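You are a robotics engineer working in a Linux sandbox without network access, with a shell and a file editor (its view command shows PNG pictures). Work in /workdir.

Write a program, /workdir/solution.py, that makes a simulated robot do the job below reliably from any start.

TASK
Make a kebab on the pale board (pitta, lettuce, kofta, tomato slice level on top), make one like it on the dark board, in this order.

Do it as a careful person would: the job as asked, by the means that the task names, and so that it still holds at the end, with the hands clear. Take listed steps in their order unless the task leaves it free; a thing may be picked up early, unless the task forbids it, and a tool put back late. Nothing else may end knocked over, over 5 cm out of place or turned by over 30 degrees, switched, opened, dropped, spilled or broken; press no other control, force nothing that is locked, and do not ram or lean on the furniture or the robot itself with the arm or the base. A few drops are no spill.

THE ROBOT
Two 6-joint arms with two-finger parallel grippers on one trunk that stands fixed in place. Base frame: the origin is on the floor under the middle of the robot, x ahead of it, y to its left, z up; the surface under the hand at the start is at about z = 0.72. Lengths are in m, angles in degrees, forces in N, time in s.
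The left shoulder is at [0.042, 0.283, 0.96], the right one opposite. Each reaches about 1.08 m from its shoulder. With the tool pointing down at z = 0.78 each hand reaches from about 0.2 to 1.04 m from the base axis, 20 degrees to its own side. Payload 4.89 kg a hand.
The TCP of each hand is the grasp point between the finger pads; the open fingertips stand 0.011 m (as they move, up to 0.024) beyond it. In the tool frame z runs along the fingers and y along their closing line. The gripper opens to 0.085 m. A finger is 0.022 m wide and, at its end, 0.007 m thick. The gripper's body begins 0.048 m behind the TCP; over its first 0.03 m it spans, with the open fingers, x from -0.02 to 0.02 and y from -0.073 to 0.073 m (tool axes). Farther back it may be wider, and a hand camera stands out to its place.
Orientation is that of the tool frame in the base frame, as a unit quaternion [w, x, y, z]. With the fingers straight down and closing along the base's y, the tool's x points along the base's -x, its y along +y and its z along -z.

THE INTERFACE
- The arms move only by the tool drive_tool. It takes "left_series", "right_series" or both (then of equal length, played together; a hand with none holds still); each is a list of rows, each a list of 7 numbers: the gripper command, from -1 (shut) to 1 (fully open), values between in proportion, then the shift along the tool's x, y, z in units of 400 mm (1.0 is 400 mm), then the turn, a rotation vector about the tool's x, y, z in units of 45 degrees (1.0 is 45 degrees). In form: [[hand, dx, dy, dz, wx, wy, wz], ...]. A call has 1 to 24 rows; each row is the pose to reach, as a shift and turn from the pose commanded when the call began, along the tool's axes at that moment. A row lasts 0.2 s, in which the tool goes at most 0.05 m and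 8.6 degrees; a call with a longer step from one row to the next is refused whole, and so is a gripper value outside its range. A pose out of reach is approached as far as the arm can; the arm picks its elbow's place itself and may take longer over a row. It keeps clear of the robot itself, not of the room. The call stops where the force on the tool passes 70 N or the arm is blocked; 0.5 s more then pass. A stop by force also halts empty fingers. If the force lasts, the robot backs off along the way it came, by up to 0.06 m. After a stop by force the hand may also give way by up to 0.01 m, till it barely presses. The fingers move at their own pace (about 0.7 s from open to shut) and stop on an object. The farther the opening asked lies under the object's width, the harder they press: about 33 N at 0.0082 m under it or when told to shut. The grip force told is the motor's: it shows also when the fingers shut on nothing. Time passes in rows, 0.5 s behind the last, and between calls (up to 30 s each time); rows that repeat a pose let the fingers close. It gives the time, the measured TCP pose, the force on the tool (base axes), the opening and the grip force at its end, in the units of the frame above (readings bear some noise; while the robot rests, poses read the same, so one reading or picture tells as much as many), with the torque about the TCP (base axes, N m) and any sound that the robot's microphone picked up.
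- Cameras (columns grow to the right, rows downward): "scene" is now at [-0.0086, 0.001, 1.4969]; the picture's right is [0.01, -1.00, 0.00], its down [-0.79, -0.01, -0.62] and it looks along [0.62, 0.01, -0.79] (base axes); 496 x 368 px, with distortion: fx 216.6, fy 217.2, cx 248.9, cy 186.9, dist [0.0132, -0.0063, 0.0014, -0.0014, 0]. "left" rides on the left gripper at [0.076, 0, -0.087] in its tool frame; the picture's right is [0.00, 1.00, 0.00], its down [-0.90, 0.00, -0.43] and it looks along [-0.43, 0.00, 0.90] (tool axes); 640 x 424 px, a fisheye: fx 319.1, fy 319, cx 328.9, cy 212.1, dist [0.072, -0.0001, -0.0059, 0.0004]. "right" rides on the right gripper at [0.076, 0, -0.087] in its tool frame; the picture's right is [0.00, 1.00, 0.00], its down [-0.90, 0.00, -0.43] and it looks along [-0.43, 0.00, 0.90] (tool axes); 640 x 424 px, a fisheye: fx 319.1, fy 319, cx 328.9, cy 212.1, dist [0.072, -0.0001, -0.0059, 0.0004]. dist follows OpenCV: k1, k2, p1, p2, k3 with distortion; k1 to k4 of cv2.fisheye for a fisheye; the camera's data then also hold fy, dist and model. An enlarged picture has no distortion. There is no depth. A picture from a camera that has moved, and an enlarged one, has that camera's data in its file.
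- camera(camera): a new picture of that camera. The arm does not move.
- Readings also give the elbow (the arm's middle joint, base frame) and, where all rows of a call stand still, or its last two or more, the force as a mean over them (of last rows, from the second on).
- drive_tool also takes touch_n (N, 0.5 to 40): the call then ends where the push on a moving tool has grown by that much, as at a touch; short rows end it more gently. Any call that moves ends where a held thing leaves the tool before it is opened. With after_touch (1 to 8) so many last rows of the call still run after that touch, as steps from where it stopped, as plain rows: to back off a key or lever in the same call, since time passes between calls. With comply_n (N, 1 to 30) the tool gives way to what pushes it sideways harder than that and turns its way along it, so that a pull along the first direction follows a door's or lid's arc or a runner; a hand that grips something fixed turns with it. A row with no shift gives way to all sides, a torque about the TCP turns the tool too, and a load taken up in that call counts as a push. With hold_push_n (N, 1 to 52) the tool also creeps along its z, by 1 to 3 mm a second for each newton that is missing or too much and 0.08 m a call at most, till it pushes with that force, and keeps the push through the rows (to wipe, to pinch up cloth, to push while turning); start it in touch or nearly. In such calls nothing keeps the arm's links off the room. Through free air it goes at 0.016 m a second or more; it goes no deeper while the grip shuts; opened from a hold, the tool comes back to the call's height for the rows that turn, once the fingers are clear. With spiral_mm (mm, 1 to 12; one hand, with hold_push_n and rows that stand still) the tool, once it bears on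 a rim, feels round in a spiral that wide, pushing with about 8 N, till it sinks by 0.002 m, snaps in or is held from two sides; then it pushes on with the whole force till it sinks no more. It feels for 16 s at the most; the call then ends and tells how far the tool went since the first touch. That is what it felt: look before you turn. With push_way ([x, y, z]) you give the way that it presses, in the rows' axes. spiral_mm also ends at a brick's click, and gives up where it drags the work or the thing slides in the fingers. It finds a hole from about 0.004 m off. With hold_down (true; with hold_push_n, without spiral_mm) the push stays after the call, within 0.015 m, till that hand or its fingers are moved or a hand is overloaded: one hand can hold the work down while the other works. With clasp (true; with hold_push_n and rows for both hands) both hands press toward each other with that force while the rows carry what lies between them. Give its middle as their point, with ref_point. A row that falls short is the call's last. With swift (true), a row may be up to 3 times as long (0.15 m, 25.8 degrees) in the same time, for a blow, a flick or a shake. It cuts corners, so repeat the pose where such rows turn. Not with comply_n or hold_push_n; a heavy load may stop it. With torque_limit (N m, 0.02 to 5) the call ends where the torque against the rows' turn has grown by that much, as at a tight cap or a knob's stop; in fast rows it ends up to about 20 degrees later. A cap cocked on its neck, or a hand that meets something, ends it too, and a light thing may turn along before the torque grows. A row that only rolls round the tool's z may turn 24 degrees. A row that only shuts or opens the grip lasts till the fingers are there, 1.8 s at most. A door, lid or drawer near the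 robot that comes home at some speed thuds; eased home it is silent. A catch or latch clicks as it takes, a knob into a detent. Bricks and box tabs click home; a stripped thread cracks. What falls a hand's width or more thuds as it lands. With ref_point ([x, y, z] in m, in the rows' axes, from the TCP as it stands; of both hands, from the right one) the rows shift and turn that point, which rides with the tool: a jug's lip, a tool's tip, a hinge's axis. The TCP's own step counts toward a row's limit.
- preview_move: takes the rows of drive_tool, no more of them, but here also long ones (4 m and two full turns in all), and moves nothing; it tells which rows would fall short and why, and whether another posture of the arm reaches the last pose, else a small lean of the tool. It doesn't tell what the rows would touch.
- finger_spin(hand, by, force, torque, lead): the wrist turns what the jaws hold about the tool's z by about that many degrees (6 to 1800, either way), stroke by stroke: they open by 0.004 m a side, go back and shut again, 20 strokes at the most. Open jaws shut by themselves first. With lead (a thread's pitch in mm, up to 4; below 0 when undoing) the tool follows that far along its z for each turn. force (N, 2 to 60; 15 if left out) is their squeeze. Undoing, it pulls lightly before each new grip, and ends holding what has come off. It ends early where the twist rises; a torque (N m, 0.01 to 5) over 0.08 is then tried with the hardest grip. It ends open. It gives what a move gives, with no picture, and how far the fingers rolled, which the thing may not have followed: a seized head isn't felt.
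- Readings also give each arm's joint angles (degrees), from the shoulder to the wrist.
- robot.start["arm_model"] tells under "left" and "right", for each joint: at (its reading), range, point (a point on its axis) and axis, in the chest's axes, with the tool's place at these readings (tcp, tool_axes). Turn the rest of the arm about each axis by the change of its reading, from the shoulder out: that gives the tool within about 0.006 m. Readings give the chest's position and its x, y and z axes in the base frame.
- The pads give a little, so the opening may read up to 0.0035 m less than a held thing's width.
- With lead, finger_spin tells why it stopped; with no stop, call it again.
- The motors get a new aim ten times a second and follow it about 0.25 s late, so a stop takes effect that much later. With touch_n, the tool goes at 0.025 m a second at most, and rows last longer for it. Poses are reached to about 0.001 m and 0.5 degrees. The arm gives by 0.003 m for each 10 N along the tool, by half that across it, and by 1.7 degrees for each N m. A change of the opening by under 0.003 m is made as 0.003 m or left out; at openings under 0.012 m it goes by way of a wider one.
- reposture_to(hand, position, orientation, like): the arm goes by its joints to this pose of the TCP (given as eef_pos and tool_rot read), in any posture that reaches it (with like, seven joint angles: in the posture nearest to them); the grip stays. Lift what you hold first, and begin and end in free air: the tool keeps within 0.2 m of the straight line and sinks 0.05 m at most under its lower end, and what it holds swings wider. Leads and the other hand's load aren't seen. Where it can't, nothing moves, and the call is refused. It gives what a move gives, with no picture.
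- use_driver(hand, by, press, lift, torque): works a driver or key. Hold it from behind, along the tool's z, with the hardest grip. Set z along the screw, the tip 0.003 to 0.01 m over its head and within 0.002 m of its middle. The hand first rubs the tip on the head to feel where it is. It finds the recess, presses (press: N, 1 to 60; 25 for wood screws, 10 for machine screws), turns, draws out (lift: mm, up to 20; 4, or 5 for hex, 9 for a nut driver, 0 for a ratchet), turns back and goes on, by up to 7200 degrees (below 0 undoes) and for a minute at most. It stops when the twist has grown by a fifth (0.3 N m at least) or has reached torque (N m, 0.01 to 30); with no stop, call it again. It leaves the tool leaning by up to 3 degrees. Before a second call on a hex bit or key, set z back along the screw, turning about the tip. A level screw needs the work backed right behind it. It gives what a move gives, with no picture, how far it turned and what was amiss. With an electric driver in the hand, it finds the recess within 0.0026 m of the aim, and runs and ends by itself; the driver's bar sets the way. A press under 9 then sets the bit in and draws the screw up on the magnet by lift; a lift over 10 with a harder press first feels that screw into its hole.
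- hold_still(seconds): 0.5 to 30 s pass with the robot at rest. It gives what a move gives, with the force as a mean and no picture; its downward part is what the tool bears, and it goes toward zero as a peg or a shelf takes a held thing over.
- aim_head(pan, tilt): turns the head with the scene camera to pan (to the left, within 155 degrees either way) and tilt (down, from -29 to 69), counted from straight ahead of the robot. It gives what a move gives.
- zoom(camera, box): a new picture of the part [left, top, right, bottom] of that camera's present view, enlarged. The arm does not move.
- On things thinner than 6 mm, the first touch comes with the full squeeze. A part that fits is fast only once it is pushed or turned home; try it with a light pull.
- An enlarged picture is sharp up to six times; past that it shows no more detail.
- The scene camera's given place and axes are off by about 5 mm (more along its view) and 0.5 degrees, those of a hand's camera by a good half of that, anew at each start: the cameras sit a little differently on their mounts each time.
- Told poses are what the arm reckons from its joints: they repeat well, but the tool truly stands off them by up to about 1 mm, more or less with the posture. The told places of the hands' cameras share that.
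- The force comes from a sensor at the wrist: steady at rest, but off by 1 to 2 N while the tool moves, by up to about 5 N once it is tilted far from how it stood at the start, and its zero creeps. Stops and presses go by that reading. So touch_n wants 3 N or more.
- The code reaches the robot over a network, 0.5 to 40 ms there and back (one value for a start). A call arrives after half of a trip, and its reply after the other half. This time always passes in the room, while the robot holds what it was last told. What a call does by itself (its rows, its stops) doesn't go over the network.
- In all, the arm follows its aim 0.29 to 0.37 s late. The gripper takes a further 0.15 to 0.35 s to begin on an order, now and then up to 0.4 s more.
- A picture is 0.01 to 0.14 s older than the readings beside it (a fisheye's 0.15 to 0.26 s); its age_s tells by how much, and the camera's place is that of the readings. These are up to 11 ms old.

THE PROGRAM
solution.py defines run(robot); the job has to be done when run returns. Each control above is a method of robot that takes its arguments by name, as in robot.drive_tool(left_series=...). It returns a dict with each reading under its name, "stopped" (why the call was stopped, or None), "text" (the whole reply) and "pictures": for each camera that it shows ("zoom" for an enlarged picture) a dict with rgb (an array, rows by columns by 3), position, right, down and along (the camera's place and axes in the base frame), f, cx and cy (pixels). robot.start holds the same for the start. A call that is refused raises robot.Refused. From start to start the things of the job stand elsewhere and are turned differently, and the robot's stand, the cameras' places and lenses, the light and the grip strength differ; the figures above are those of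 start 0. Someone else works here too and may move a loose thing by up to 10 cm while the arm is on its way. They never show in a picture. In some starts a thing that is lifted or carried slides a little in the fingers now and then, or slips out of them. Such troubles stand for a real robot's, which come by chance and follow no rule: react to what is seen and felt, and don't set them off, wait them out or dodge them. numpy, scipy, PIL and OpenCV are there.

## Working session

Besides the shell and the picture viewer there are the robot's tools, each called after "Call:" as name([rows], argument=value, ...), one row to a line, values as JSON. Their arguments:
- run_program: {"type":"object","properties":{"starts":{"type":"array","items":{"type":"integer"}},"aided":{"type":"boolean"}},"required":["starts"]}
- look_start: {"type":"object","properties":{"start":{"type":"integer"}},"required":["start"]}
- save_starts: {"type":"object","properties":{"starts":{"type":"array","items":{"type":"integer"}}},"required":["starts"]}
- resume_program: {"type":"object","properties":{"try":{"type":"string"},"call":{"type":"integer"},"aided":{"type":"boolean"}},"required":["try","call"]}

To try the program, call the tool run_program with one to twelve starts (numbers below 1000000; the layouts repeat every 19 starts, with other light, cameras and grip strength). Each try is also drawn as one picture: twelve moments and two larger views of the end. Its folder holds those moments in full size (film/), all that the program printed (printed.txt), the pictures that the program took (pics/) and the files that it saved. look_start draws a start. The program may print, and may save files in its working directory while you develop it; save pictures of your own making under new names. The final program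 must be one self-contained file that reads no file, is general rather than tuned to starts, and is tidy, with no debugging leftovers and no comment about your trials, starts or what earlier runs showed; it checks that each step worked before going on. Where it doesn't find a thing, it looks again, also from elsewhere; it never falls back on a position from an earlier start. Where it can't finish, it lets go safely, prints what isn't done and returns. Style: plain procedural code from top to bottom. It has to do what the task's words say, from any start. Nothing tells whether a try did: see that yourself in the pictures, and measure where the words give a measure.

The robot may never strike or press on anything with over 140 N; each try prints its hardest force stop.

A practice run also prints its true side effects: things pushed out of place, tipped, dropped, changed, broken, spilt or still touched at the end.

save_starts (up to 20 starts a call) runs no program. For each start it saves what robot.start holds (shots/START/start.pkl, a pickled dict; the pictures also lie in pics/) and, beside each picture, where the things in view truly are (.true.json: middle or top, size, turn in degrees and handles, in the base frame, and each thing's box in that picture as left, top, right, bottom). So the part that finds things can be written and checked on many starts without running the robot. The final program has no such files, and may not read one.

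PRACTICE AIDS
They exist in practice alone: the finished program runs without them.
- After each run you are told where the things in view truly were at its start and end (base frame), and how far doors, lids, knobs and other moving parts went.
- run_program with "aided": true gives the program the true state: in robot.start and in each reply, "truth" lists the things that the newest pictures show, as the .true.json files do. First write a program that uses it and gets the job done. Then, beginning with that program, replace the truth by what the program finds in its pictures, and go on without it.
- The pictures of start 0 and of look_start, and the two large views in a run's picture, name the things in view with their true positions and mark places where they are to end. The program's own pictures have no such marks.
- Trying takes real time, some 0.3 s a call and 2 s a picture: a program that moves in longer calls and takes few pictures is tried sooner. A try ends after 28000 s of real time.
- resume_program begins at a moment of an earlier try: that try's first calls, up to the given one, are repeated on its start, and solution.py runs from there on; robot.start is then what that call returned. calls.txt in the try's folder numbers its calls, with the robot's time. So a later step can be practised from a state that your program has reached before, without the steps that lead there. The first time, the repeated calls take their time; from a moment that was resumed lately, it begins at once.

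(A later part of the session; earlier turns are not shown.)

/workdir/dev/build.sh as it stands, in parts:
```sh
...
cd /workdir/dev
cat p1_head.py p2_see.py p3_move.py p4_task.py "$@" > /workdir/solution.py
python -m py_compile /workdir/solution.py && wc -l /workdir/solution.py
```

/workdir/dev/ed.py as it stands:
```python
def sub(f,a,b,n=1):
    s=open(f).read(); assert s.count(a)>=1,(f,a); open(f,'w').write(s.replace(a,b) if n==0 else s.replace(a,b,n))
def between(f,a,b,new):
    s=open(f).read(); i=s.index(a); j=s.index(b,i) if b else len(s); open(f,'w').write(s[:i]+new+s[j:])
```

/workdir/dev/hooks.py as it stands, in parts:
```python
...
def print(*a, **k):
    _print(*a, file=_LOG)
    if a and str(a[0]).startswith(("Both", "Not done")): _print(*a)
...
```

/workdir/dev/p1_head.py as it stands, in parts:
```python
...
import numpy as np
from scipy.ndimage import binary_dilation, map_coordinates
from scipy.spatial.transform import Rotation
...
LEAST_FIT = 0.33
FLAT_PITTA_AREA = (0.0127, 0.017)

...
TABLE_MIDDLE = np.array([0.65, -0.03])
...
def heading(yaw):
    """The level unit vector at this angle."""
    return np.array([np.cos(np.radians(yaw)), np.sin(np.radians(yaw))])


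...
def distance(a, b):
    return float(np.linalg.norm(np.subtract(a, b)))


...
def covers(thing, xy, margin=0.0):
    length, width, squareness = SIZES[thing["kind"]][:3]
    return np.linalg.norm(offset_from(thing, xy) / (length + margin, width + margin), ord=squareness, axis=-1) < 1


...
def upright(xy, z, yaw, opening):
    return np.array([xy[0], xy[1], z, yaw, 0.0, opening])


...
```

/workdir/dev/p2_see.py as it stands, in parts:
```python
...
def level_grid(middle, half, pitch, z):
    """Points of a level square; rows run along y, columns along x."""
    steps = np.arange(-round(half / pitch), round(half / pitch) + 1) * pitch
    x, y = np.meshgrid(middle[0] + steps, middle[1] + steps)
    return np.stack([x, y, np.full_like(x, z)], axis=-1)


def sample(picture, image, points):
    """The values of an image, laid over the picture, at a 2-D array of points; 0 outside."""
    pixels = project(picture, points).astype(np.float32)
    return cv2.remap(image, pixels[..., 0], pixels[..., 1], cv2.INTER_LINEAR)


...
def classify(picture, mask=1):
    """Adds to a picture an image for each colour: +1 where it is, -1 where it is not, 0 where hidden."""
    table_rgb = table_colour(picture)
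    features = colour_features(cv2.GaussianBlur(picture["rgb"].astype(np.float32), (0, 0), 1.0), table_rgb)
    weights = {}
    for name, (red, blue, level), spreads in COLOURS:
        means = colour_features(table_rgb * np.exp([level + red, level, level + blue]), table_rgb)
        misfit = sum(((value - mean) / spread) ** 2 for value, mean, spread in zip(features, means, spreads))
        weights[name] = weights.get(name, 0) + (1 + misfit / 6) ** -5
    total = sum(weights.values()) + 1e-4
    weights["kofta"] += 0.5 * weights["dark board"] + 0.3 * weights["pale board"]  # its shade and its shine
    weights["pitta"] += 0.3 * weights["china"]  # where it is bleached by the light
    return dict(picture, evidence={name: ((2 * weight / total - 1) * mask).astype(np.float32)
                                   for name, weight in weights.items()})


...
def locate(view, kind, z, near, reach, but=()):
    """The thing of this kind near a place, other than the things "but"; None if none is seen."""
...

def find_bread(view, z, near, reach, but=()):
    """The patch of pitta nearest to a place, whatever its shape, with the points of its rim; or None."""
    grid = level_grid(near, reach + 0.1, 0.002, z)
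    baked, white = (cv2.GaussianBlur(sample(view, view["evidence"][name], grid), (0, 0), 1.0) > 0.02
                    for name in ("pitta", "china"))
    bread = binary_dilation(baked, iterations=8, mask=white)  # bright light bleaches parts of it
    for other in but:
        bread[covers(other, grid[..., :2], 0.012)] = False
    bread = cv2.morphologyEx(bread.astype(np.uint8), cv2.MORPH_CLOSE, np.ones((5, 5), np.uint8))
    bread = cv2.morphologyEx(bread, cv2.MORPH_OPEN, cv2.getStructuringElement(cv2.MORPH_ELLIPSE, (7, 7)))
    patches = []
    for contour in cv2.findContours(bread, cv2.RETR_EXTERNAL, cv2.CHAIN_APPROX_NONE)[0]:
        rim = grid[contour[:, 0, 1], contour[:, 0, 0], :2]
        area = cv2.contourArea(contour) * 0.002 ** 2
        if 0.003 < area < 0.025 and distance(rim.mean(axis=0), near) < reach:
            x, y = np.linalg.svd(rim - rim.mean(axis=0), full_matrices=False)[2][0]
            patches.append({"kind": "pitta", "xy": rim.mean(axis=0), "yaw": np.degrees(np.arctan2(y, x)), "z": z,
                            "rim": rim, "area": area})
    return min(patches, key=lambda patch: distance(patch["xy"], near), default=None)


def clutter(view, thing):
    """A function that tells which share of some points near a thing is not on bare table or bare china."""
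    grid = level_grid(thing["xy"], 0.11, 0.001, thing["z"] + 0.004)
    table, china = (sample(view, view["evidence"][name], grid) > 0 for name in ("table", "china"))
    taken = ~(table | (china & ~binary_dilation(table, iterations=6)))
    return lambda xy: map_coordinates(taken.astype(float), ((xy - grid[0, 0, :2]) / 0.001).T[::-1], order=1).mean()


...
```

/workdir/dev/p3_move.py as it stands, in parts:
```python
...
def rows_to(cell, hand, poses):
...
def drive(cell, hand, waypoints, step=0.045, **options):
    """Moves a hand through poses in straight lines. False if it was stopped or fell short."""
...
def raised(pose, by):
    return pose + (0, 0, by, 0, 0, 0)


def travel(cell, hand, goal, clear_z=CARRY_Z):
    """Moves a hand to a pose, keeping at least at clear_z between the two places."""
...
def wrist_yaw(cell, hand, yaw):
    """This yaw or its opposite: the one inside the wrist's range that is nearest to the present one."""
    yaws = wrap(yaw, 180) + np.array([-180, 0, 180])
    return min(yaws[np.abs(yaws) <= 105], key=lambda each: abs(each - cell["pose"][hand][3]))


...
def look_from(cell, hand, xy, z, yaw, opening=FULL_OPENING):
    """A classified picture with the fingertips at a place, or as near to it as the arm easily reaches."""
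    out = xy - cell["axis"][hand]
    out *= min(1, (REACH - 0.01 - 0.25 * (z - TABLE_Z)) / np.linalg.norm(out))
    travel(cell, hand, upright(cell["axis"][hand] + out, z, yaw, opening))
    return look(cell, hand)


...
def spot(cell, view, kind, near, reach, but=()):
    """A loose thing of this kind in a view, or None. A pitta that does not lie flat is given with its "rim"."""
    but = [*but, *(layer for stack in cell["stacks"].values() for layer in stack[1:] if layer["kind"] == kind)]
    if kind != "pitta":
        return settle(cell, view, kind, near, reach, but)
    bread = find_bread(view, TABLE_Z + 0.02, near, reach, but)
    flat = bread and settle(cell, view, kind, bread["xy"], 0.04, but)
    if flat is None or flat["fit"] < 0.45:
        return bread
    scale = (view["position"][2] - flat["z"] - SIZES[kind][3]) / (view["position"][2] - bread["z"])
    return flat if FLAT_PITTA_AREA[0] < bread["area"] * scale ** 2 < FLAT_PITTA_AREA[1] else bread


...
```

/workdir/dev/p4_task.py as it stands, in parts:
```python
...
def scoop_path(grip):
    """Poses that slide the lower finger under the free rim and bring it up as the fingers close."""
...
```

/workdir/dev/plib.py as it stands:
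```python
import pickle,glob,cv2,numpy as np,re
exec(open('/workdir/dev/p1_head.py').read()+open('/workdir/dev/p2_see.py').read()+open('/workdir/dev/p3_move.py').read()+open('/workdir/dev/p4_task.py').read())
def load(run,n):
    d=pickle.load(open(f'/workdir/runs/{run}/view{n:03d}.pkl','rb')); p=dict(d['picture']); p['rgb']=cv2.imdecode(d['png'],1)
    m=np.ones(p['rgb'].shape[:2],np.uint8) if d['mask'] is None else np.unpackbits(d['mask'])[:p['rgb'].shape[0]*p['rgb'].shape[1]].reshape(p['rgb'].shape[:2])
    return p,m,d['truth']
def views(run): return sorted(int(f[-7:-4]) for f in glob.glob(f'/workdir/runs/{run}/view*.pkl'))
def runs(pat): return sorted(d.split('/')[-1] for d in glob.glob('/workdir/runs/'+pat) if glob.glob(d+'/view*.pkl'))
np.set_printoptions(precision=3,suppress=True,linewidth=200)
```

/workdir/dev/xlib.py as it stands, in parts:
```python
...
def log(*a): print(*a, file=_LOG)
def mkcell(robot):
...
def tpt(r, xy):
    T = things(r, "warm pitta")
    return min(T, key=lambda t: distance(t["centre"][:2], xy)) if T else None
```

View /tmp/a.png

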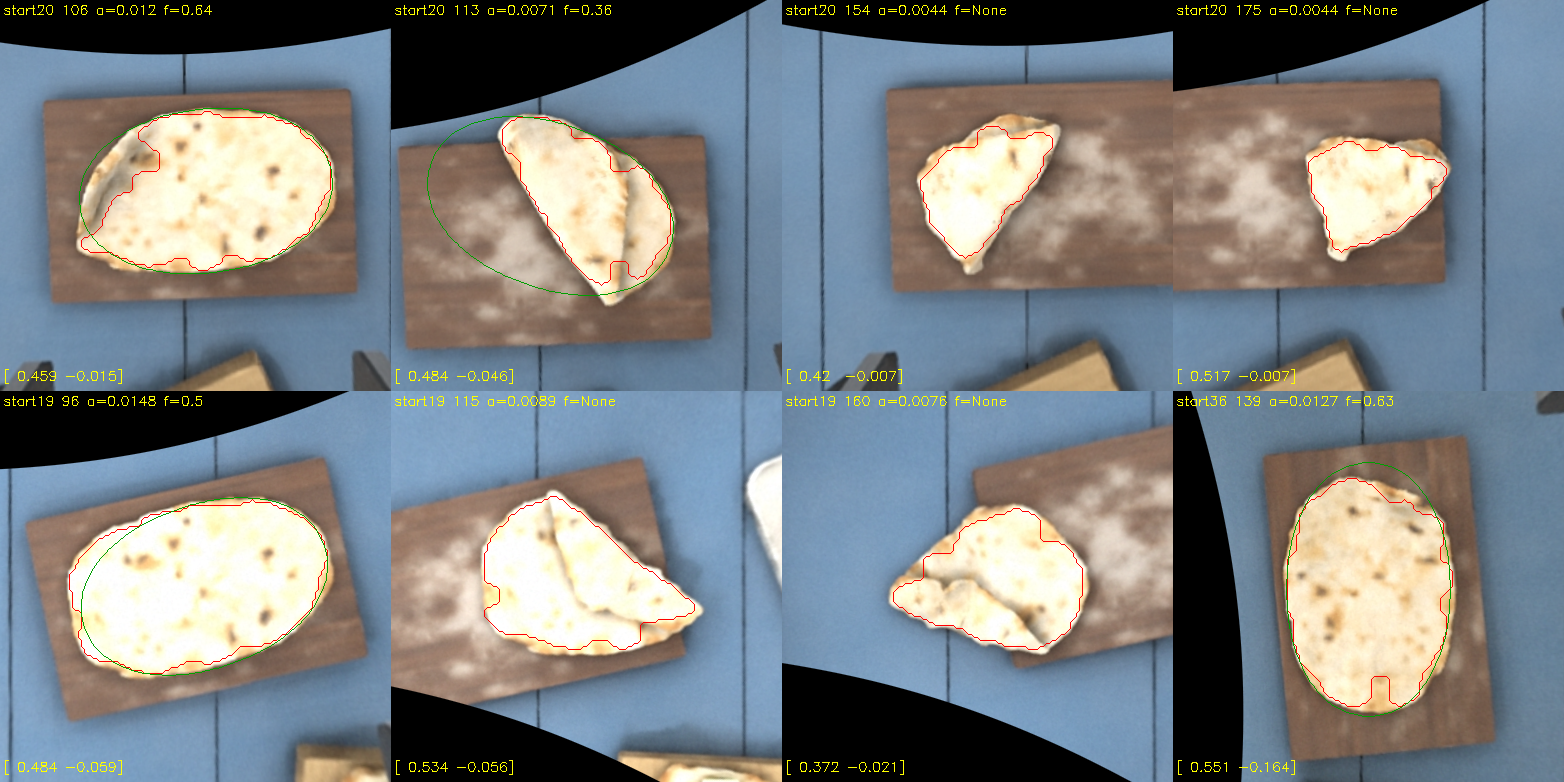

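```bash
cd /workdir/dev; python - <<'E'
from ed import *
between('p2_see.py','def find_bread','def clutter','''def find_bread(view, z, near, reach, but=()):
    """The patch of pitta nearest to a place, whatever its shape, with the corners of its rim; or None."""
    grid = level_grid(near, reach + 0.1, 0.002, z)
    evidence = cv2.GaussianBlur(sample(view, view["evidence"]["pitta"], grid), (0, 0), 1.0)
    for other in but:
        evidence[covers(other, grid[..., :2], 0.012)] = -1
    bread = cv2.morphologyEx((evidence > 0.05).astype(np.uint8), cv2.MORPH_CLOSE, np.ones((3, 3), np.uint8))
    bread = cv2.morphologyEx(bread, cv2.MORPH_OPEN, cv2.getStructuringElement(cv2.MORPH_ELLIPSE, (7, 7)))
    patches = []
    for contour in cv2.findContours(bread, cv2.RETR_EXTERNAL, cv2.CHAIN_APPROX_NONE)[0]:
        hull = cv2.convexHull(contour)
        inside = cv2.fillConvexPoly(np.zeros_like(bread), hull, 1) > 0
        points, area = grid[inside][:, :2], inside.sum() * 0.002 ** 2
        if 0.003 < area < 0.025 and evidence[inside].mean() > 0.2 and distance(points.mean(axis=0), near) < reach:
            x, y = np.linalg.eigh(np.cov(points.T))[1][:, 1]
            corners = cv2.approxPolyDP(hull, 1.5, True)[:, 0]
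            patches.append({"kind": "pitta", "xy": points.mean(axis=0), "yaw": np.degrees(np.arctan2(y, x)), "z": z,
                            "rim": grid[corners[:, 1], corners[:, 0], :2], "area": area})
    return min(patches, key=lambda patch: distance(patch["xy"], near), default=None)


''')
sub('p2_see.py','''    weights["pitta"] += 0.3 * weights["china"]  # where it is bleached by the light
''','''    baked = cv2.GaussianBlur(weights["pitta"] / total, (0, 0), 10)
    weights["pitta"] += np.clip(4 * baked - 0.2, 0.2, 1) * weights["china"]  # where it is bleached by the light
''')
E
cat > e26.py <<'E'
def stroke(cell, hand, start, end, yaw, opening, z):
    over = upright(start, z + 0.03, yaw, opening)
    if not travel(cell, hand, over) or drive(cell, hand, [raised(over, -0.06)], step=0.003, touch_n=3):
        return False
    low = cell["pose"][hand]; f = cell["reading"][hand + "_force"]
    drive(cell, hand, [upright(end, low[2] - 0.0005, yaw, opening)], step=0.005, touch_n=8)
    print("  stroke z", low[2].round(4), f, cell["reading"][hand + "_force"], bool(cell["reading"]["stopped"]))
    return drive(cell, hand, [raised(cell["pose"][hand], 0.04)])
def run(robot):
    cell = mkcell(robot); hand = "left"
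    c = np.array(tpt(robot.start, cell["pose"][hand][:2])["centre"][:2]); yaw = cell["pose"][hand][3]
    for k in range(6):
        view = look_from(cell, hand, c + 0.03 * heading(yaw), 0.88, yaw)
        b = find_bread(view, 0.744, c, 0.12); t = tpt(cell["reading"], c)
        c = b["xy"]; sides = np.roll(b["rim"], -1, axis=0) - b["rim"]; i = np.linalg.norm(sides, axis=1).argmax(); L = np.linalg.norm(sides[i])
        mid = b["rim"][i] + sides[i] / 2; out = np.array([sides[i][1], -sides[i][0]]) / L; out *= np.sign(out @ (mid - c))
        depth = min((0.0145 - b["area"]) / (0.7 * L), 0.85 * np.max((mid - b["rim"]) @ out))
        print(k, t["centre"], t["top_z"], f"area {b['area']:.4f} L {L:.3f} depth {depth:.3f}")
        if b["area"] > 0.0128: break
        y = wrist_yaw(cell, hand, np.degrees(np.arctan2(out[1], out[0])))
        stroke(cell, hand, mid - 0.6 * depth * out, mid + (0.6 * depth + 0.012) * out, y, 0.025, 0.745)
    robot.camera(camera=hand)
E
./build.sh xlib.py e26.py
```

```text
1027 /workdir/solution.py
```

Call:
resume_program(try="035_start20", call=112, aided=true)

```text
start 20: the program ran to its end; ended at 272 s after 37 calls; force stops 0; side effects: none; picture: runs/037_start20/film.png
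truly, at the start (base frame, m): warm pitta middle [0.484, 0.404, 0.751]; warm pitta middle [0.777, 0.371, 0.751]; cos lettuce leaf middle [0.535, -0.346, 0.732], turned -105.0 degrees; cos lettuce leaf middle [0.631, -0.371, 0.732], turned -105.0 degrees; lamb kofta middle [0.386, -0.31, 0.734]; lamb kofta middle [0.455, -0.33, 0.733]; tomato slice middle [0.723, 0.197, 0.729]; tomato slice middle [0.736, 0.122, 0.729]; pale board middle [0.435, 0.21, 0.729], turned -25.0 degrees; dark board middle [0.461, -0.011, 0.729], turned 178.0 degrees; slatted trivet middle [0.484, 0.403, 0.734], turned -55.0 degrees; white fillings tray middle [0.513, -0.341, 0.726], turned -105.0 degrees; slatted trivet middle [0.777, 0.372, 0.734], turned -80.0 degrees; white tomato dish middle [0.729, 0.159, 0.724], turned -80.0 degrees
truly, at the end (base frame, m): warm pitta middle [0.44, 0.213, 0.742]; warm pitta middle [0.449, -0.094, 0.736]; cos lettuce leaf middle [0.535, -0.346, 0.732], turned -105.0 degrees; cos lettuce leaf middle [0.435, 0.207, 0.75], turned 154.0 degrees; lamb kofta middle [0.386, -0.31, 0.734]; lamb kofta middle [0.439, 0.206, 0.756]; tomato slice middle [0.723, 0.197, 0.729]; tomato slice middle [0.434, 0.211, 0.77]; pale board middle [0.435, 0.21, 0.729], turned -25.0 degrees; dark board middle [0.461, -0.011, 0.729], turned 178.0 degrees; white fillings tray middle [0.513, -0.341, 0.726], turned -105.0 degrees; white tomato dish middle [0.729, 0.159, 0.724], turned -80.0 degrees
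0 [0.484, -0.046, 0.744] 0.757 area 0.0054 L 0.083 depth 0.049
  stroke z 0.7431 [0.8, 0.0, 2.6] [1.3, -0.3, 1.8] False
1 [0.435, -0.02, 0.744] 0.755 area 0.0077 L 0.091 depth 0.060
  stroke z 0.7434 [0.6, -0.1, 3.1] [0.2, 0.4, 2.5] False
2 [0.465, -0.077, 0.741] 0.758 area 0.0041 L 0.079 depth 0.041
  stroke z 0.7431 [0.7, -0.5, 3.0] [1.3, -0.6, 1.7] False
3 [0.432, -0.048, 0.743] 0.756 area 0.0067 L 0.095 depth 0.052
  stroke z 0.7428 [0.3, 0.0, 3.6] [0.2, 0.2, 1.6] False
4 [0.455, -0.092, 0.738] 0.763 area 0.0043 L 0.098 depth 0.042
  stroke z 0.7415 [0.6, -0.2, 2.5] [0.7, -0.2, 1.4] False
5 [0.425, -0.045, 0.744] 0.763 area 0.0058 L 0.114 depth 0.048
  stroke z 0.7426 [0.4, 0.6, 3.0] [0.0, 0.4, 1.5] False
```

Call:
resume_program(try="035_start19", call=114, aided=true)

```text
start 19: the program ran to its end; ended at 253 s after 37 calls; force stops 0; side effects: none; picture: runs/038_start19/film.png
truly, at the start (base frame, m): warm pitta middle [0.524, 0.403, 0.751]; warm pitta middle [0.839, 0.341, 0.751]; cos lettuce leaf middle [0.555, -0.323, 0.732], turned -89.0 degrees; cos lettuce leaf middle [0.653, -0.321, 0.732], turned -89.0 degrees; lamb kofta middle [0.401, -0.33, 0.734]; lamb kofta middle [0.473, -0.331, 0.733]; tomato slice middle [0.738, -0.039, 0.729]; tomato slice middle [0.709, -0.109, 0.729]; pale board middle [0.622, 0.167, 0.729], turned -87.0 degrees; dark board middle [0.485, -0.055, 0.729], turned 168.0 degrees; white fillings tray middle [0.531, -0.325, 0.726], turned -89.0 degrees; slatted trivet middle [0.524, 0.403, 0.734], turned -83.0 degrees; white tomato dish middle [0.724, -0.074, 0.724], turned -112.0 degrees; slatted trivet middle [0.839, 0.341, 0.734], turned -71.0 degrees
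truly, at the end (base frame, m): warm pitta middle [0.619, 0.146, 0.741]; warm pitta middle [0.602, -0.095, 0.735]; cos lettuce leaf middle [0.617, 0.152, 0.751], turned -89.0 degrees; cos lettuce leaf middle [0.653, -0.321, 0.732], turned -89.0 degrees; lamb kofta middle [0.401, -0.33, 0.734]; lamb kofta middle [0.618, 0.149, 0.756]; tomato slice middle [0.618, 0.149, 0.77]; tomato slice middle [0.709, -0.109, 0.729]; pale board middle [0.622, 0.167, 0.729], turned -87.0 degrees; dark board middle [0.485, -0.055, 0.729], turned 168.0 degrees; white tomato dish middle [0.724, -0.074, 0.724], turned -112.0 degrees; white fillings tray middle [0.531, -0.325, 0.726], turned -89.0 degrees
0 [0.534, -0.056, 0.745] 0.758 area 0.0098 L 0.100 depth 0.067
  stroke z 0.7435 [0.1, 0.7, 2.1] [0.0, 0.5, 1.1] False
1 [0.575, -0.113, 0.737] 0.75 area 0.0060 L 0.080 depth 0.065
  stroke z 0.7418 [0.6, 0.2, 2.5] [0.7, -0.3, 0.4] False
2 [0.54, -0.049, 0.744] 0.757 area 0.0092 L 0.103 depth 0.073
  stroke z 0.7434 [0.2, 0.2, 2.1] [0.0, 0.6, 0.1] False
3 [0.584, -0.097, 0.737] 0.748 area 0.0064 L 0.087 depth 0.062
  stroke z 0.7418 [0.5, 0.1, 1.6] [-0.4, 0.2, 0.3] False
4 [0.605, -0.102, 0.732] 0.751 area 0.0049 L 0.057 depth 0.060
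  stroke z 0.7404 [0.5, 0.4, 2.2] [1.7, -1.4, 3.1] False
5 [0.57, -0.056, 0.742] 0.758 area 0.0081 L 0.086 depth 0.074
  stroke z 0.7415 [-0.3, 0.1, 1.9] [-0.1, 0.4, 0.2] False
```

```bash
cd /workdir/dev; for f in $(grep -l "0.008" e1[6-9].py e2[0-2].py); do echo "== $f"; head -c 150 $f; done; grep -l "linspace(0.08\|0.08, 0.02" e*.py; cat e21.py | cut -c1-230 | head -50
```

```text
== e16.py
def run(robot):
    cell = mkcell(robot); L, R = "left", "right"
    cell["pose"][L][5] = 0.052; adopt_reading(cell, L)
    p = cell["pose"][L].copy()== e19.py
VARS = [(0.015, 0.010), (0.025, 0.008), (0.035, 0.010), (0.015, 0.008), (0.025, 0.010), (0.025, 0.012), (0.035, 0.008)]
def run(robot):
    cell = mkce19.py
VARS = [(0.0045, 40), (0.0038, 40), (0.0045, 0)]
def run(robot):
    cell = mkcell(robot); hand = "left"
    k = int(abs(robot.start["left_eef_pos"][0]) * 1e4)
    triv = things(robot.start, "slatted trivet"); last = robot.start
    for tv in sorted(triv, key=lambda t: t["centre"][0]):
        tc = np.array(tv["centre"][:2]); az = min((tv["yaw"], tv["yaw"] + 180), key=lambda a: heading(a)[1])
        if distance(cell["axis"][hand], tc) > 0.8: continue
        p = tpt(robot.start, tc); c = np.array(p["centre"][:2])
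        for n in range(5):
            relax, hl = VARS[k % len(VARS)]; k += 1
            off = offset_from({"xy": tc, "yaw": az}, c)
            if abs(off[1]) > 0.015 or not -0.015 < off[0] < 0.007: log("OFF", off); break
            inside = c - (0.0685 + max(0, off[0])) * heading(az)
            mid = leaning(inside, TRIVET_Z + 0.002, az, -60, 0); mid[5] = 0.04
            out = mid.copy(); out[:2] -= 0.025 * heading(az)
            travel(cell, hand, raised(out, 0.04)); ok = drive(cell, hand, [out, mid], step=0.005, touch_n=4)
            def rd(): r = cell["reading"]; return f"{r['left_width']*1000:.1f}/{r['left_grip_force']} "
            f = set_opening(cell, hand, 0.005); s = f"{relax} {hl} off {off[0]*1000:.0f}: " + rd()
            start = cell["pose"][hand].copy()
            if f > 6: start[5] = relax
            drive(cell, hand, [raised(start, 0.001), raised(start, 0.002), raised(start, 0.003)]); s += rd()
            fw = np.array([*heading(az), 0, 0, 0, 0])
            arc = [raised(start + 0.135 * (1 - co) * fw, 0.15 * si) for co, si in heading(np.arange(15, 76, 15)).T]
            hang = leaning(start[:2] + 0.09 * fw[:2], HANG_Z, az, -max(hl, 0.01), 0); hang[5] = start[5]
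            drive(cell, hand, arc + [hang], step=0.03); s += rd()
            drive(cell, hand, [hang + (0, 0.1, 0, 20, 0, 0), hang + (-0.05, -0.1, 0, -30, 0, 0), hang + (-0.1, 0.1, 0, 20, 0, 0), hang], step=0.035)
            cell["reading"] = robot.hold_still(seconds=3); s += rd()
            t = tpt(robot.camera(camera=hand), hang[:2])
            if not (t and t["top_z"] > 0.9): log(s, "DROPPED"); break
            s += f"c {t['centre'][2]}"
            far = tc + 0.0805 * heading(az); length = 0.149
            arc = [(0, HANG_Z - TRIVET_Z)] + [length * heading(a) + (0, 0.006) for a in range(90, -1, -15)]
            path = [np.append(leaning(far - b * heading(az), TRIVET_Z + u, az, -40, 0)[:5], start[5]) for b, u in arc]
            drive(cell, hand, path[:1], step=0.03); drive(cell, hand, path[1:], step=0.02); s += " " + rd()
            a = tpt(cell["reading"], tc); low = path[-1]
            drive(cell, hand, [leaning(low[:2], low[2], az, -40, 0.022)])
            back = leaning(low[:2] - 0.038 * heading(az), low[2] + 0.004, az, -40, 0.022)
            drive(cell, hand, [back], step=0.01)
            drive(cell, hand, [raised(back, 0.05)]); t = tpt(cell["reading"], tc); c = np.array(t["centre"][:2])
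            log(s, f"| drag {distance(a['centre'], t['centre']) * 1000:.0f} top {t['top_z']}", "HOOKED" if t["top_z"] > 0.775 else "")
            if t["top_z"] > 0.775: set_opening(cell, hand, 0.085); break
```

```bash
cd /workdir/dev; sed -n 2,30p e19.py | cut -c1-200 | grep -n -A9 "over =" | head -14; cat > bt.py <<'E'
from plib import *
import sys
from multiprocessing import Pool
def one(run):
    out=[]
    for n in views(run):
        p,m,T=load(run,n)
        if not T: continue
        v=classify(p,m); P=[t for t in T if t['name']=='warm pitta']; others=[t for t in T if t['name'] in('cos lettuce leaf',)]
        hand=p.get('model')=='fisheye'
        c=p['position'][:2]+p['along'][:2]*(p['position'][2]-0.74)/-p['along'][2] if hand else TABLE_MIDDLE
        but=[]
        for k in range(4):
            b=find_bread(v,0.742,c,0.2 if hand else 0.6,but)
            if not b: break
            but.append(b)
            t=min(P,key=lambda t:distance(t['centre'][:2],b['xy'])) if P else None
            d=distance(t['centre'][:2],b['xy']) if t else 1
            if t and t['top_z']>0.8 or any(q['top_z']>0.8 for q in P): continue
            cov=t and any(distance(o['centre'][:2],t['centre'][:2])<0.06 for o in others)
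            if d>0.07: out.append(('FALSE',run,n,hand,b['area'],*b['xy']))
            elif hand and not cov and distance(b['xy'],c)<0.04 and 0.93<p['position'][2]<1.0:
                z=t['centre'][2]; s=(p['position'][2]-z)/(p['position'][2]-0.742); f=locate(v,'pitta',z-0.003,b['xy'],0.04)
                out.append(('P',run,n,t['top_z']-z,b['area']*s*s,f['fit'] if f else 0,distance(f['xy'],t['centre'][:2]) if f else 1))
    return out
R=sum(Pool(2).map(one,runs(sys.argv[1])),[])
F=[r for r in R if r[0]=='FALSE']; print(len(F),'false')
for r in F[:14]: print(r[1][-7:],r[2],r[3],np.array(r[4:]))
A=np.array([r[3:] for r in R if r[0]=='P']); fl=A[:,0]<0.0055
print('flat',fl.sum(),np.percentile(A[fl],[0,5,50,95,100],axis=0).round(4).T[1:].tolist())
for r in sorted([r for r in R if r[0]=='P' and r[3]<0.0055],key=lambda r:r[4])[:4]: print(r[1],r[2],np.round(r[3:],4).tolist())
print('other',np.sort(A[~fl,1]*1e4).round().astype(int))
E
time python bt.py '0[23]*'
```

```text
15:            over = upright(xy, z + 0.02, yaw, 0.08)
16-            travel(cell, hand, over)
17-            touched = not drive(cell, hand, [raised(over, -0.023)], step=0.003, touch_n=3)
18-            floor = cell["pose"][hand][2]; tips = max(floor + 0.001, z + 0.0005)
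19-            drive(cell, hand, [upright(xy, tips, yaw, o) for o in np.linspace(0.08, 0.02, 11)[1:]])
20-            r = cell["reading"]; s = f"in {inset} ask {ask} floor {floor:.4f} Fz {r['left_force'][2]} gf {r['left_grip_force']}"
21-            t0 = r["t"]; f = set_opening(cell, hand, ask); r = cell["reading"]
22-            s += f" | w {r['left_width']} gf {f} dt {r['t'] - t0:.1f}"
23-            lift_pitta(cell, hand, {"azimuth": az}); hang = cell["pose"][hand]
24-            drive(cell, hand, [hang + (0, 0.12, 0, 30, 0, 0), hang + (-0.05, -0.1, 0, -30, 0, 0), hang + (-0.1, 0.1, 0, 30, 0, 0), hang], step=0.035)
156 false
start10 4 False [0.003 0.588 0.19 ]
start10 4 False [ 0.015  0.808 -0.366]
start10 37 True [ 0.004  0.602 -0.045]
start10 115 True [ 0.007  0.755 -0.256]
start13 4 False [0.003 0.542 0.183]
start13 4 False [ 0.014  0.597 -0.345]
start13 37 True [0.004 0.627 0.096]
start13 47 True [ 0.008  0.623 -0.319]
start13 141 True [ 0.016  0.739 -0.038]
start14 4 False [0.003 0.57  0.168]
start14 4 False [ 0.014  0.718 -0.394]
start15 4 False [0.003 0.569 0.094]
start15 4 False [ 0.015  0.714 -0.463]
start15 99 True [0.003 0.559 0.105]Traceback (most recent call last):
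  File "/workdir/dev/bt.py", line 29, in <module>
    A=np.array([r[3:] for r in R if r[0]=='P']); fl=A[:,0]<0.0055
                                                    ~^^^^^
IndexError: too many indices for array: array is 1-dimensional, but 2 were indexed

real	0m34.684s
user	1m2.875s
sys	0m2.202s
```

```bash
cd /workdir/dev; python - <<'E'
from plib import *
ims=[]
for run,n in (('020_start10',4),('020_start13',47),('020_start13',141),('020_start10',115)):
    p,m,T=load(run,n); v=classify(p,m); e=v['evidence']; print(p['rgb'].shape,p['position'])
    ims.append(np.vstack([cv2.resize(x,(390,260),interpolation=cv2.INTER_AREA) for x in (p['rgb'][...,::-1],np.dstack([(e['china']+1)*127,np.clip((e['pitta']+1)*127,0,255),(e['pale board']+1)*127]).astype(np.uint8))]))
cv2.imwrite('/tmp/a.png',np.hstack(ims))
E
```

```text
(369, 496, 3) [-0.006  0.003  1.5  ]
(424, 640, 3) [ 0.482 -0.376  0.867]
(424, 640, 3) [ 0.544 -0.03   0.984]
(424, 640, 3) [ 0.509 -0.173  0.921]
```

View /tmp/a.png

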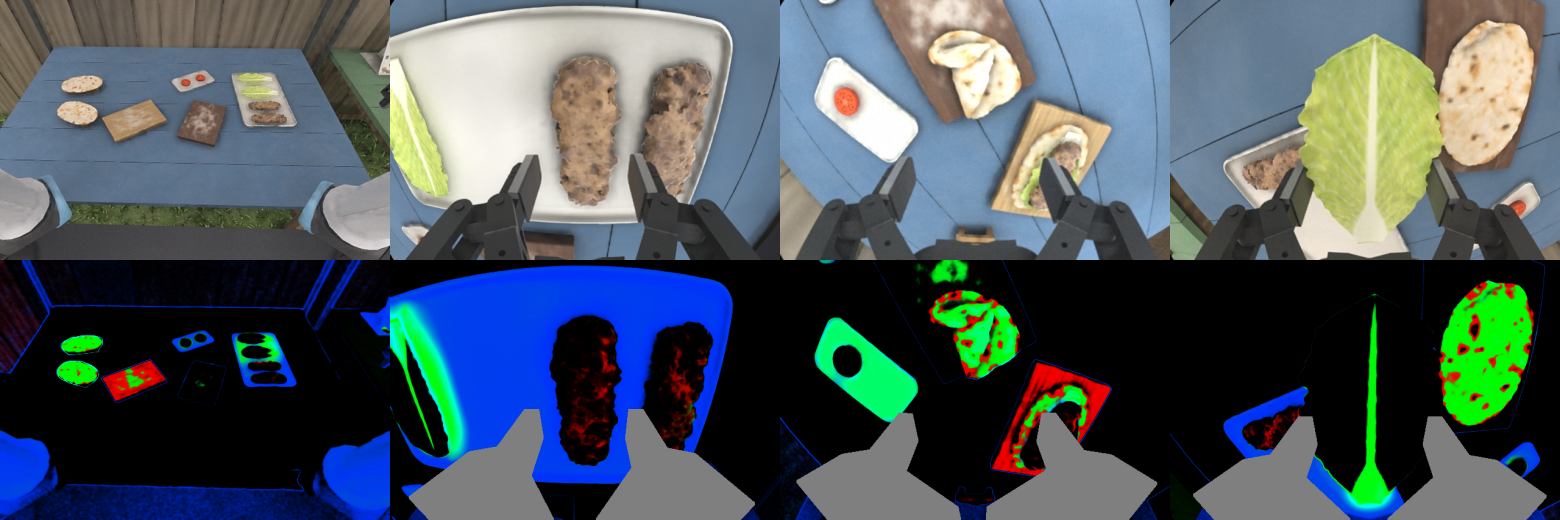

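```bash
cd /workdir/dev; python - <<'E'
from ed import *
sub('p2_see.py','''    baked = cv2.GaussianBlur(weights["pitta"] / total, (0, 0), 10)
    weights["pitta"] += np.clip(4 * baked - 0.2, 0.2, 1) * weights["china"]  # where it is bleached by the light
''','''    bleached = cv2.GaussianBlur(weights["pitta"] / total, (0, 0), 10) * (picture["rgb"][..., 0] > 247)
    weights["pitta"] += np.clip(5 * bleached, 0.3, 1) * weights["china"]
''')
sub('p2_see.py','''        if 0.003 < area < 0.025 and''','''        core = cv2.erode(inside.astype(np.uint8), np.ones((5, 5), np.uint8)) > 0
        if 0.003 < area < 0.025 and''')
sub('p2_see.py','''"area": area})''','''"area": area, "dbg": (evidence[inside].mean(), np.mean(sample(view, view["evidence"]["pale board"], grid)[core] > -0.6), np.std(np.diff(np.log(sample(view, view["rgb"], grid)[core][:, ::2] + 1.0))))})''')
sub('bt.py',"b['area'],*b['xy']))","b['area'],*b['dbg']))")
sub('bt.py',"0.93<p['position'][2]<1.0","0.95<p['position'][2]<1.02")
sub('bt.py',"distance(b['xy'],c)<0.04","distance(b['xy'],c)<0.09")
sub('bt.py',"if f else 1))","if f else 1,*b['dbg']))")
sub('bt.py',"for r in F[:14]: print(r[1][-7:],r[2],r[3],np.array(r[4:]))","B=np.array([r[4:] for r in F]); print(np.percentile(B[B[:,0]>0.0045],[0,25,50,75,95,100],axis=0).round(4).T.tolist())\nfor r in sorted([r for r in F if r[4]>0.0045],key=lambda r:-r[6])[:16]: print(r[1],r[2],r[3],np.array(r[4:]))")
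E
python bt.py '0[23]*'
```

```text
144 false
[[0.0046, 0.0064, 0.0102, 0.0164, 0.024, 0.0247], [0.2022, 0.2639, 0.3842, 0.563, 0.7299, 0.8493], [0.0, 0.0, 0.0, 0.0172, 0.1823, 0.2742], [0.0022, 0.024, 0.1098, 0.1671, 0.2092, 0.3735]]
020_start9 186 True [0.008 0.404 0.274 0.075]
035_start23 4 False [0.005 0.476 0.229 0.053]
035_start20 4 False [0.005 0.524 0.203 0.06 ]
035_start22 4 False [0.005 0.535 0.189 0.058]
020_start18 4 False [0.005 0.536 0.182 0.056]
020_start9 4 False [0.006 0.578 0.139 0.06 ]
035_start32 118 True [0.016 0.325 0.128 0.187]
020_start18 43 True [0.015 0.218 0.084 0.177]
035_start32 118 True [0.01  0.656 0.043 0.03 ]
035_start19 115 True [0.014 0.54  0.042 0.373]
020_start17 109 True [0.022 0.493 0.039 0.11 ]
020_start5 111 True [0.013 0.211 0.036 0.031]
035_start19 60 True [0.015 0.301 0.032 0.35 ]
020_start18 37 True [0.005 0.297 0.03  0.129]
020_start18 87 True [0.009 0.849 0.028 0.019]
020_start18 37 True [0.006 0.317 0.027 0.205]
flat 80 [[0.0112, 0.015, 0.0154, 0.016, 0.0174], [0.4456, 0.5867, 0.7118, 0.7718, 0.7879], [0.0002, 0.0005, 0.0022, 0.0054, 0.0165], [0.5601, 0.6566, 0.7225, 0.8128, 0.8432], [0.0413, 0.062, 0.106, 0.135, 0.1497], [0.0861, 0.0879, 0.1028, 0.111, 0.1132]]
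035_start19 285 [0.005, 0.0112, 0.4456, 0.0165, 0.7777, 0.0681, 0.1131]
035_start31 100 [0.004, 0.0146, 0.7244, 0.0025, 0.6569, 0.0739, 0.1045]
020_start5 6 [0.004, 0.015, 0.738, 0.001, 0.7271, 0.1233, 0.1036]
035_start35 119 [0.004, 0.015, 0.7879, 0.0036, 0.7965, 0.0642, 0.0958]
other [ 33  37  37  38  38  41  42  42  43  44  44  45  45  45  47  48  48  48  48  49  51  55  62  65  66  72  74  82  84  84  87  87  87  89  89  91  91  91  91  92  93  93  94  94  94  95  96  96  97
  97  98  98  99  99  99 101 106 107 108 109 112 114 117 118 121 128 129 131 139 139 140 141 143 147 148 149 151 160 161]
```

```bash
cd /workdir/dev; python - <<'E'
from ed import *
between('p2_see.py','def find_bread','def clutter','''def find_bread(view, z, near, reach, but=()):
    """The patch of pitta nearest to a place, whatever its shape, with the corners of its rim; or None.

    Its browned spots tell it from china.
    """
    grid = level_grid(near, reach + 0.1, 0.002, z)
    evidence = cv2.GaussianBlur(sample(view, view["evidence"]["pitta"], grid), (0, 0), 1.0)
    browned = sample(view, view["evidence"]["pale board"], grid) > -0.6
    for other in but:
        evidence[covers(other, grid[..., :2], 0.012)] = -1
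    bread = cv2.morphologyEx((evidence > 0.05).astype(np.uint8), cv2.MORPH_CLOSE, np.ones((3, 3), np.uint8))
    bread = cv2.morphologyEx(bread, cv2.MORPH_OPEN, cv2.getStructuringElement(cv2.MORPH_ELLIPSE, (7, 7)))
    patches = []
    for contour in cv2.findContours(bread, cv2.RETR_EXTERNAL, cv2.CHAIN_APPROX_NONE)[0]:
        hull = cv2.convexHull(contour)
        inside = cv2.fillConvexPoly(np.zeros_like(bread), hull, 1) > 0
        points, area = grid[inside][:, :2], inside.sum() * 0.002 ** 2
        if not 0.0045 < area < 0.025 or distance(points.mean(axis=0), near) > reach:
            continue
        if evidence[inside].mean() > 0.25 and browned[binary_erosion(inside, iterations=2)].mean() > 0.02:
            x, y = np.linalg.eigh(np.cov(points.T))[1][:, 1]
            corners = cv2.approxPolyDP(hull, 1.5, True)[:, 0]
            patches.append({"kind": "pitta", "xy": points.mean(axis=0), "yaw": np.degrees(np.arctan2(y, x)), "z": z,
                            "rim": grid[corners[:, 1], corners[:, 0], :2], "area": area})
    return min(patches, key=lambda patch: distance(patch["xy"], near), default=None)


''')
sub('p1_head.py','import binary_dilation, map','import binary_dilation, binary_erosion, map')
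sub('p1_head.py','FLAT_PITTA_AREA = (0.0127, 0.017)','FLAT_PITTA_AREA = 0.0128')
sub('p3_move.py','FLAT_PITTA_AREA[0] < bread["area"] * scale ** 2 < FLAT_PITTA_AREA[1]','bread["area"] * scale ** 2 > FLAT_PITTA_AREA')
E
cat > e27.py <<'E'
def run(robot):
    cell = mkcell(robot); hand = "left"
    grip = {"rim": np.array([0.8485, 0.3441]), "z": 0.743, "azimuth": 244.0, "lean": -60.0}
    outside, under, *closing = scoop_path(grip)
    pv = lambda poses: robot.preview_move(**rows_to(cell, hand, poses))["text"][:330]
    print("A", pv([outside, under])); print("B", pv([raised(outside, 0.82 - outside[2]), raised(outside, 0.04), outside]))
    print(travel(cell, hand, raised(outside, 0.04)), cell["reading"]["text"][:900])
    print(cell["pose"][hand], raised(outside, 0.04), [r for r in robot.start["arm_model"][hand]["range"]] if "arm_model" in robot.start else "")
E
./build.sh xlib.py e27.py
```

```text
1019 /workdir/solution.py
```

Call:
resume_program(try="035_start36", call=86, aided=true)

```text
start 36: the program ran to its end; ended at 119 s after 3 calls; force stops 0; side effects: none; picture: runs/039_start36/film.png
truly, at the start (base frame, m): warm pitta middle [0.568, 0.327, 0.751]; warm pitta middle [0.81, 0.268, 0.751]; cos lettuce leaf middle [0.717, -0.449, 0.732], turned -97.0 degrees; cos lettuce leaf middle [0.815, -0.461, 0.732], turned -97.0 degrees; lamb kofta middle [0.564, -0.433, 0.734]; lamb kofta middle [0.635, -0.444, 0.733]; tomato slice middle [0.831, -0.029, 0.729]; tomato slice middle [0.875, -0.092, 0.729]; pale board middle [0.599, 0.062, 0.729], turned 8.0 degrees; dark board middle [0.559, -0.156, 0.729], turned 84.0 degrees; white fillings tray middle [0.694, -0.447, 0.726], turned -97.0 degrees; slatted trivet middle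 [0.568, 0.326, 0.734], turned -103.0 degrees; slatted trivet middle [0.81, 0.268, 0.734], turned -124.0 degrees
truly, at the end (base frame, m): warm pitta middle [0.599, 0.057, 0.741]; warm pitta middle [0.81, 0.268, 0.751]; cos lettuce leaf middle [0.603, 0.058, 0.75], turned -163.0 degrees; cos lettuce leaf middle [0.815, -0.461, 0.732], turned -97.0 degrees; lamb kofta middle [0.564, -0.433, 0.734]; lamb kofta middle [0.6, 0.057, 0.756]; tomato slice middle [0.6, 0.058, 0.77]; tomato slice middle [0.875, -0.092, 0.729]; pale board middle [0.599, 0.062, 0.729], turned 8.0 degrees; dark board middle [0.559, -0.156, 0.729], turned 84.0 degrees; slatted trivet middle [0.81, 0.268, 0.734], turned -124.0 degrees; slatted trivet middle [0.568, 0.326, 0.734], turned -103.0 degrees; white fillings tray middle [0.694, -0.447, 0.726], turned -97.0 degrees; white tomato dish middle [0.853, -0.061, 0.724], turned -55.0 degrees
A every row is in reach
B left hand would fall short: row 1, 2, 3 (row 1: joint 3 at its end (1 is at the shoulder); short by 0.002 m and 4.0 degrees; no clear posture reaches the last pose from here; it does with the tool turned by [7.0, -9.0, 9.0] degrees about the base axes)
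False t: 118.7
left_eef_pos: [0.8577, 0.3605, 0.832]
left_tool_rot: [-0.105, 0.2, 0.86, -0.458]
left_force: [0.4, 1.1, -1.0]
left_moment: [-0.13, 0.15, 0.1]
left_width: 0.0464
left_grip_force: 0.1
left_joint angles: [-16.4, 83.7, 0.0, 1.8, 40.4, 52.2, -58.7]
left_elbow: [0.4668, 0.533, 1.007]
left hand out of reach, approached as far as the arm can: row 9 (row 9: joint 3 at its end (1 is at the shoulder); short by 0.001 m and 4.0 degrees)
right_eef_pos: [0.4482, -0.5594, 1.0079]
right_tool_rot: [0.003, 0.001, 1.0, 0.001]
right_force: [-1.2, 0.6, 0.1]
right_moment: [-0.08, -0.17, -0.02]
right_width: 0.0851
right_grip_force: 0.0
right_joint angles: [-38.9, -11.1, 0.0, 120.1, 109.2, 89.7, -38.8]
right_elbow: [0.0011, -0.3631, 1.377]
left joints allow a turn about the tool's z of: [110.0, -230.0]
chest position: [0.0, 0.0002, 0.96]
chest axes: [[1.0, 0.0001, 0.0], [-0.0001, 1.0, 0.0], [0.0, 0.0, 1
[ 8.49912859e-01  3.44537002e-01  8.20038647e-01 -2.61045398e+01
 -5.60413604e+01  4.60000000e-02] [ 8.48719186e-01  3.44549397e-01  7.88918584e-01 -2.60000000e+01
 -6.00000000e+01  4.60000000e-02] [[-170.0, 170.0], [-95.0, 112.0], [0.0, 0.0], [2.0, 164.0], [-66.0, 273.0], [-170.0, 170.0], [-175.0, 175.0]]
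```

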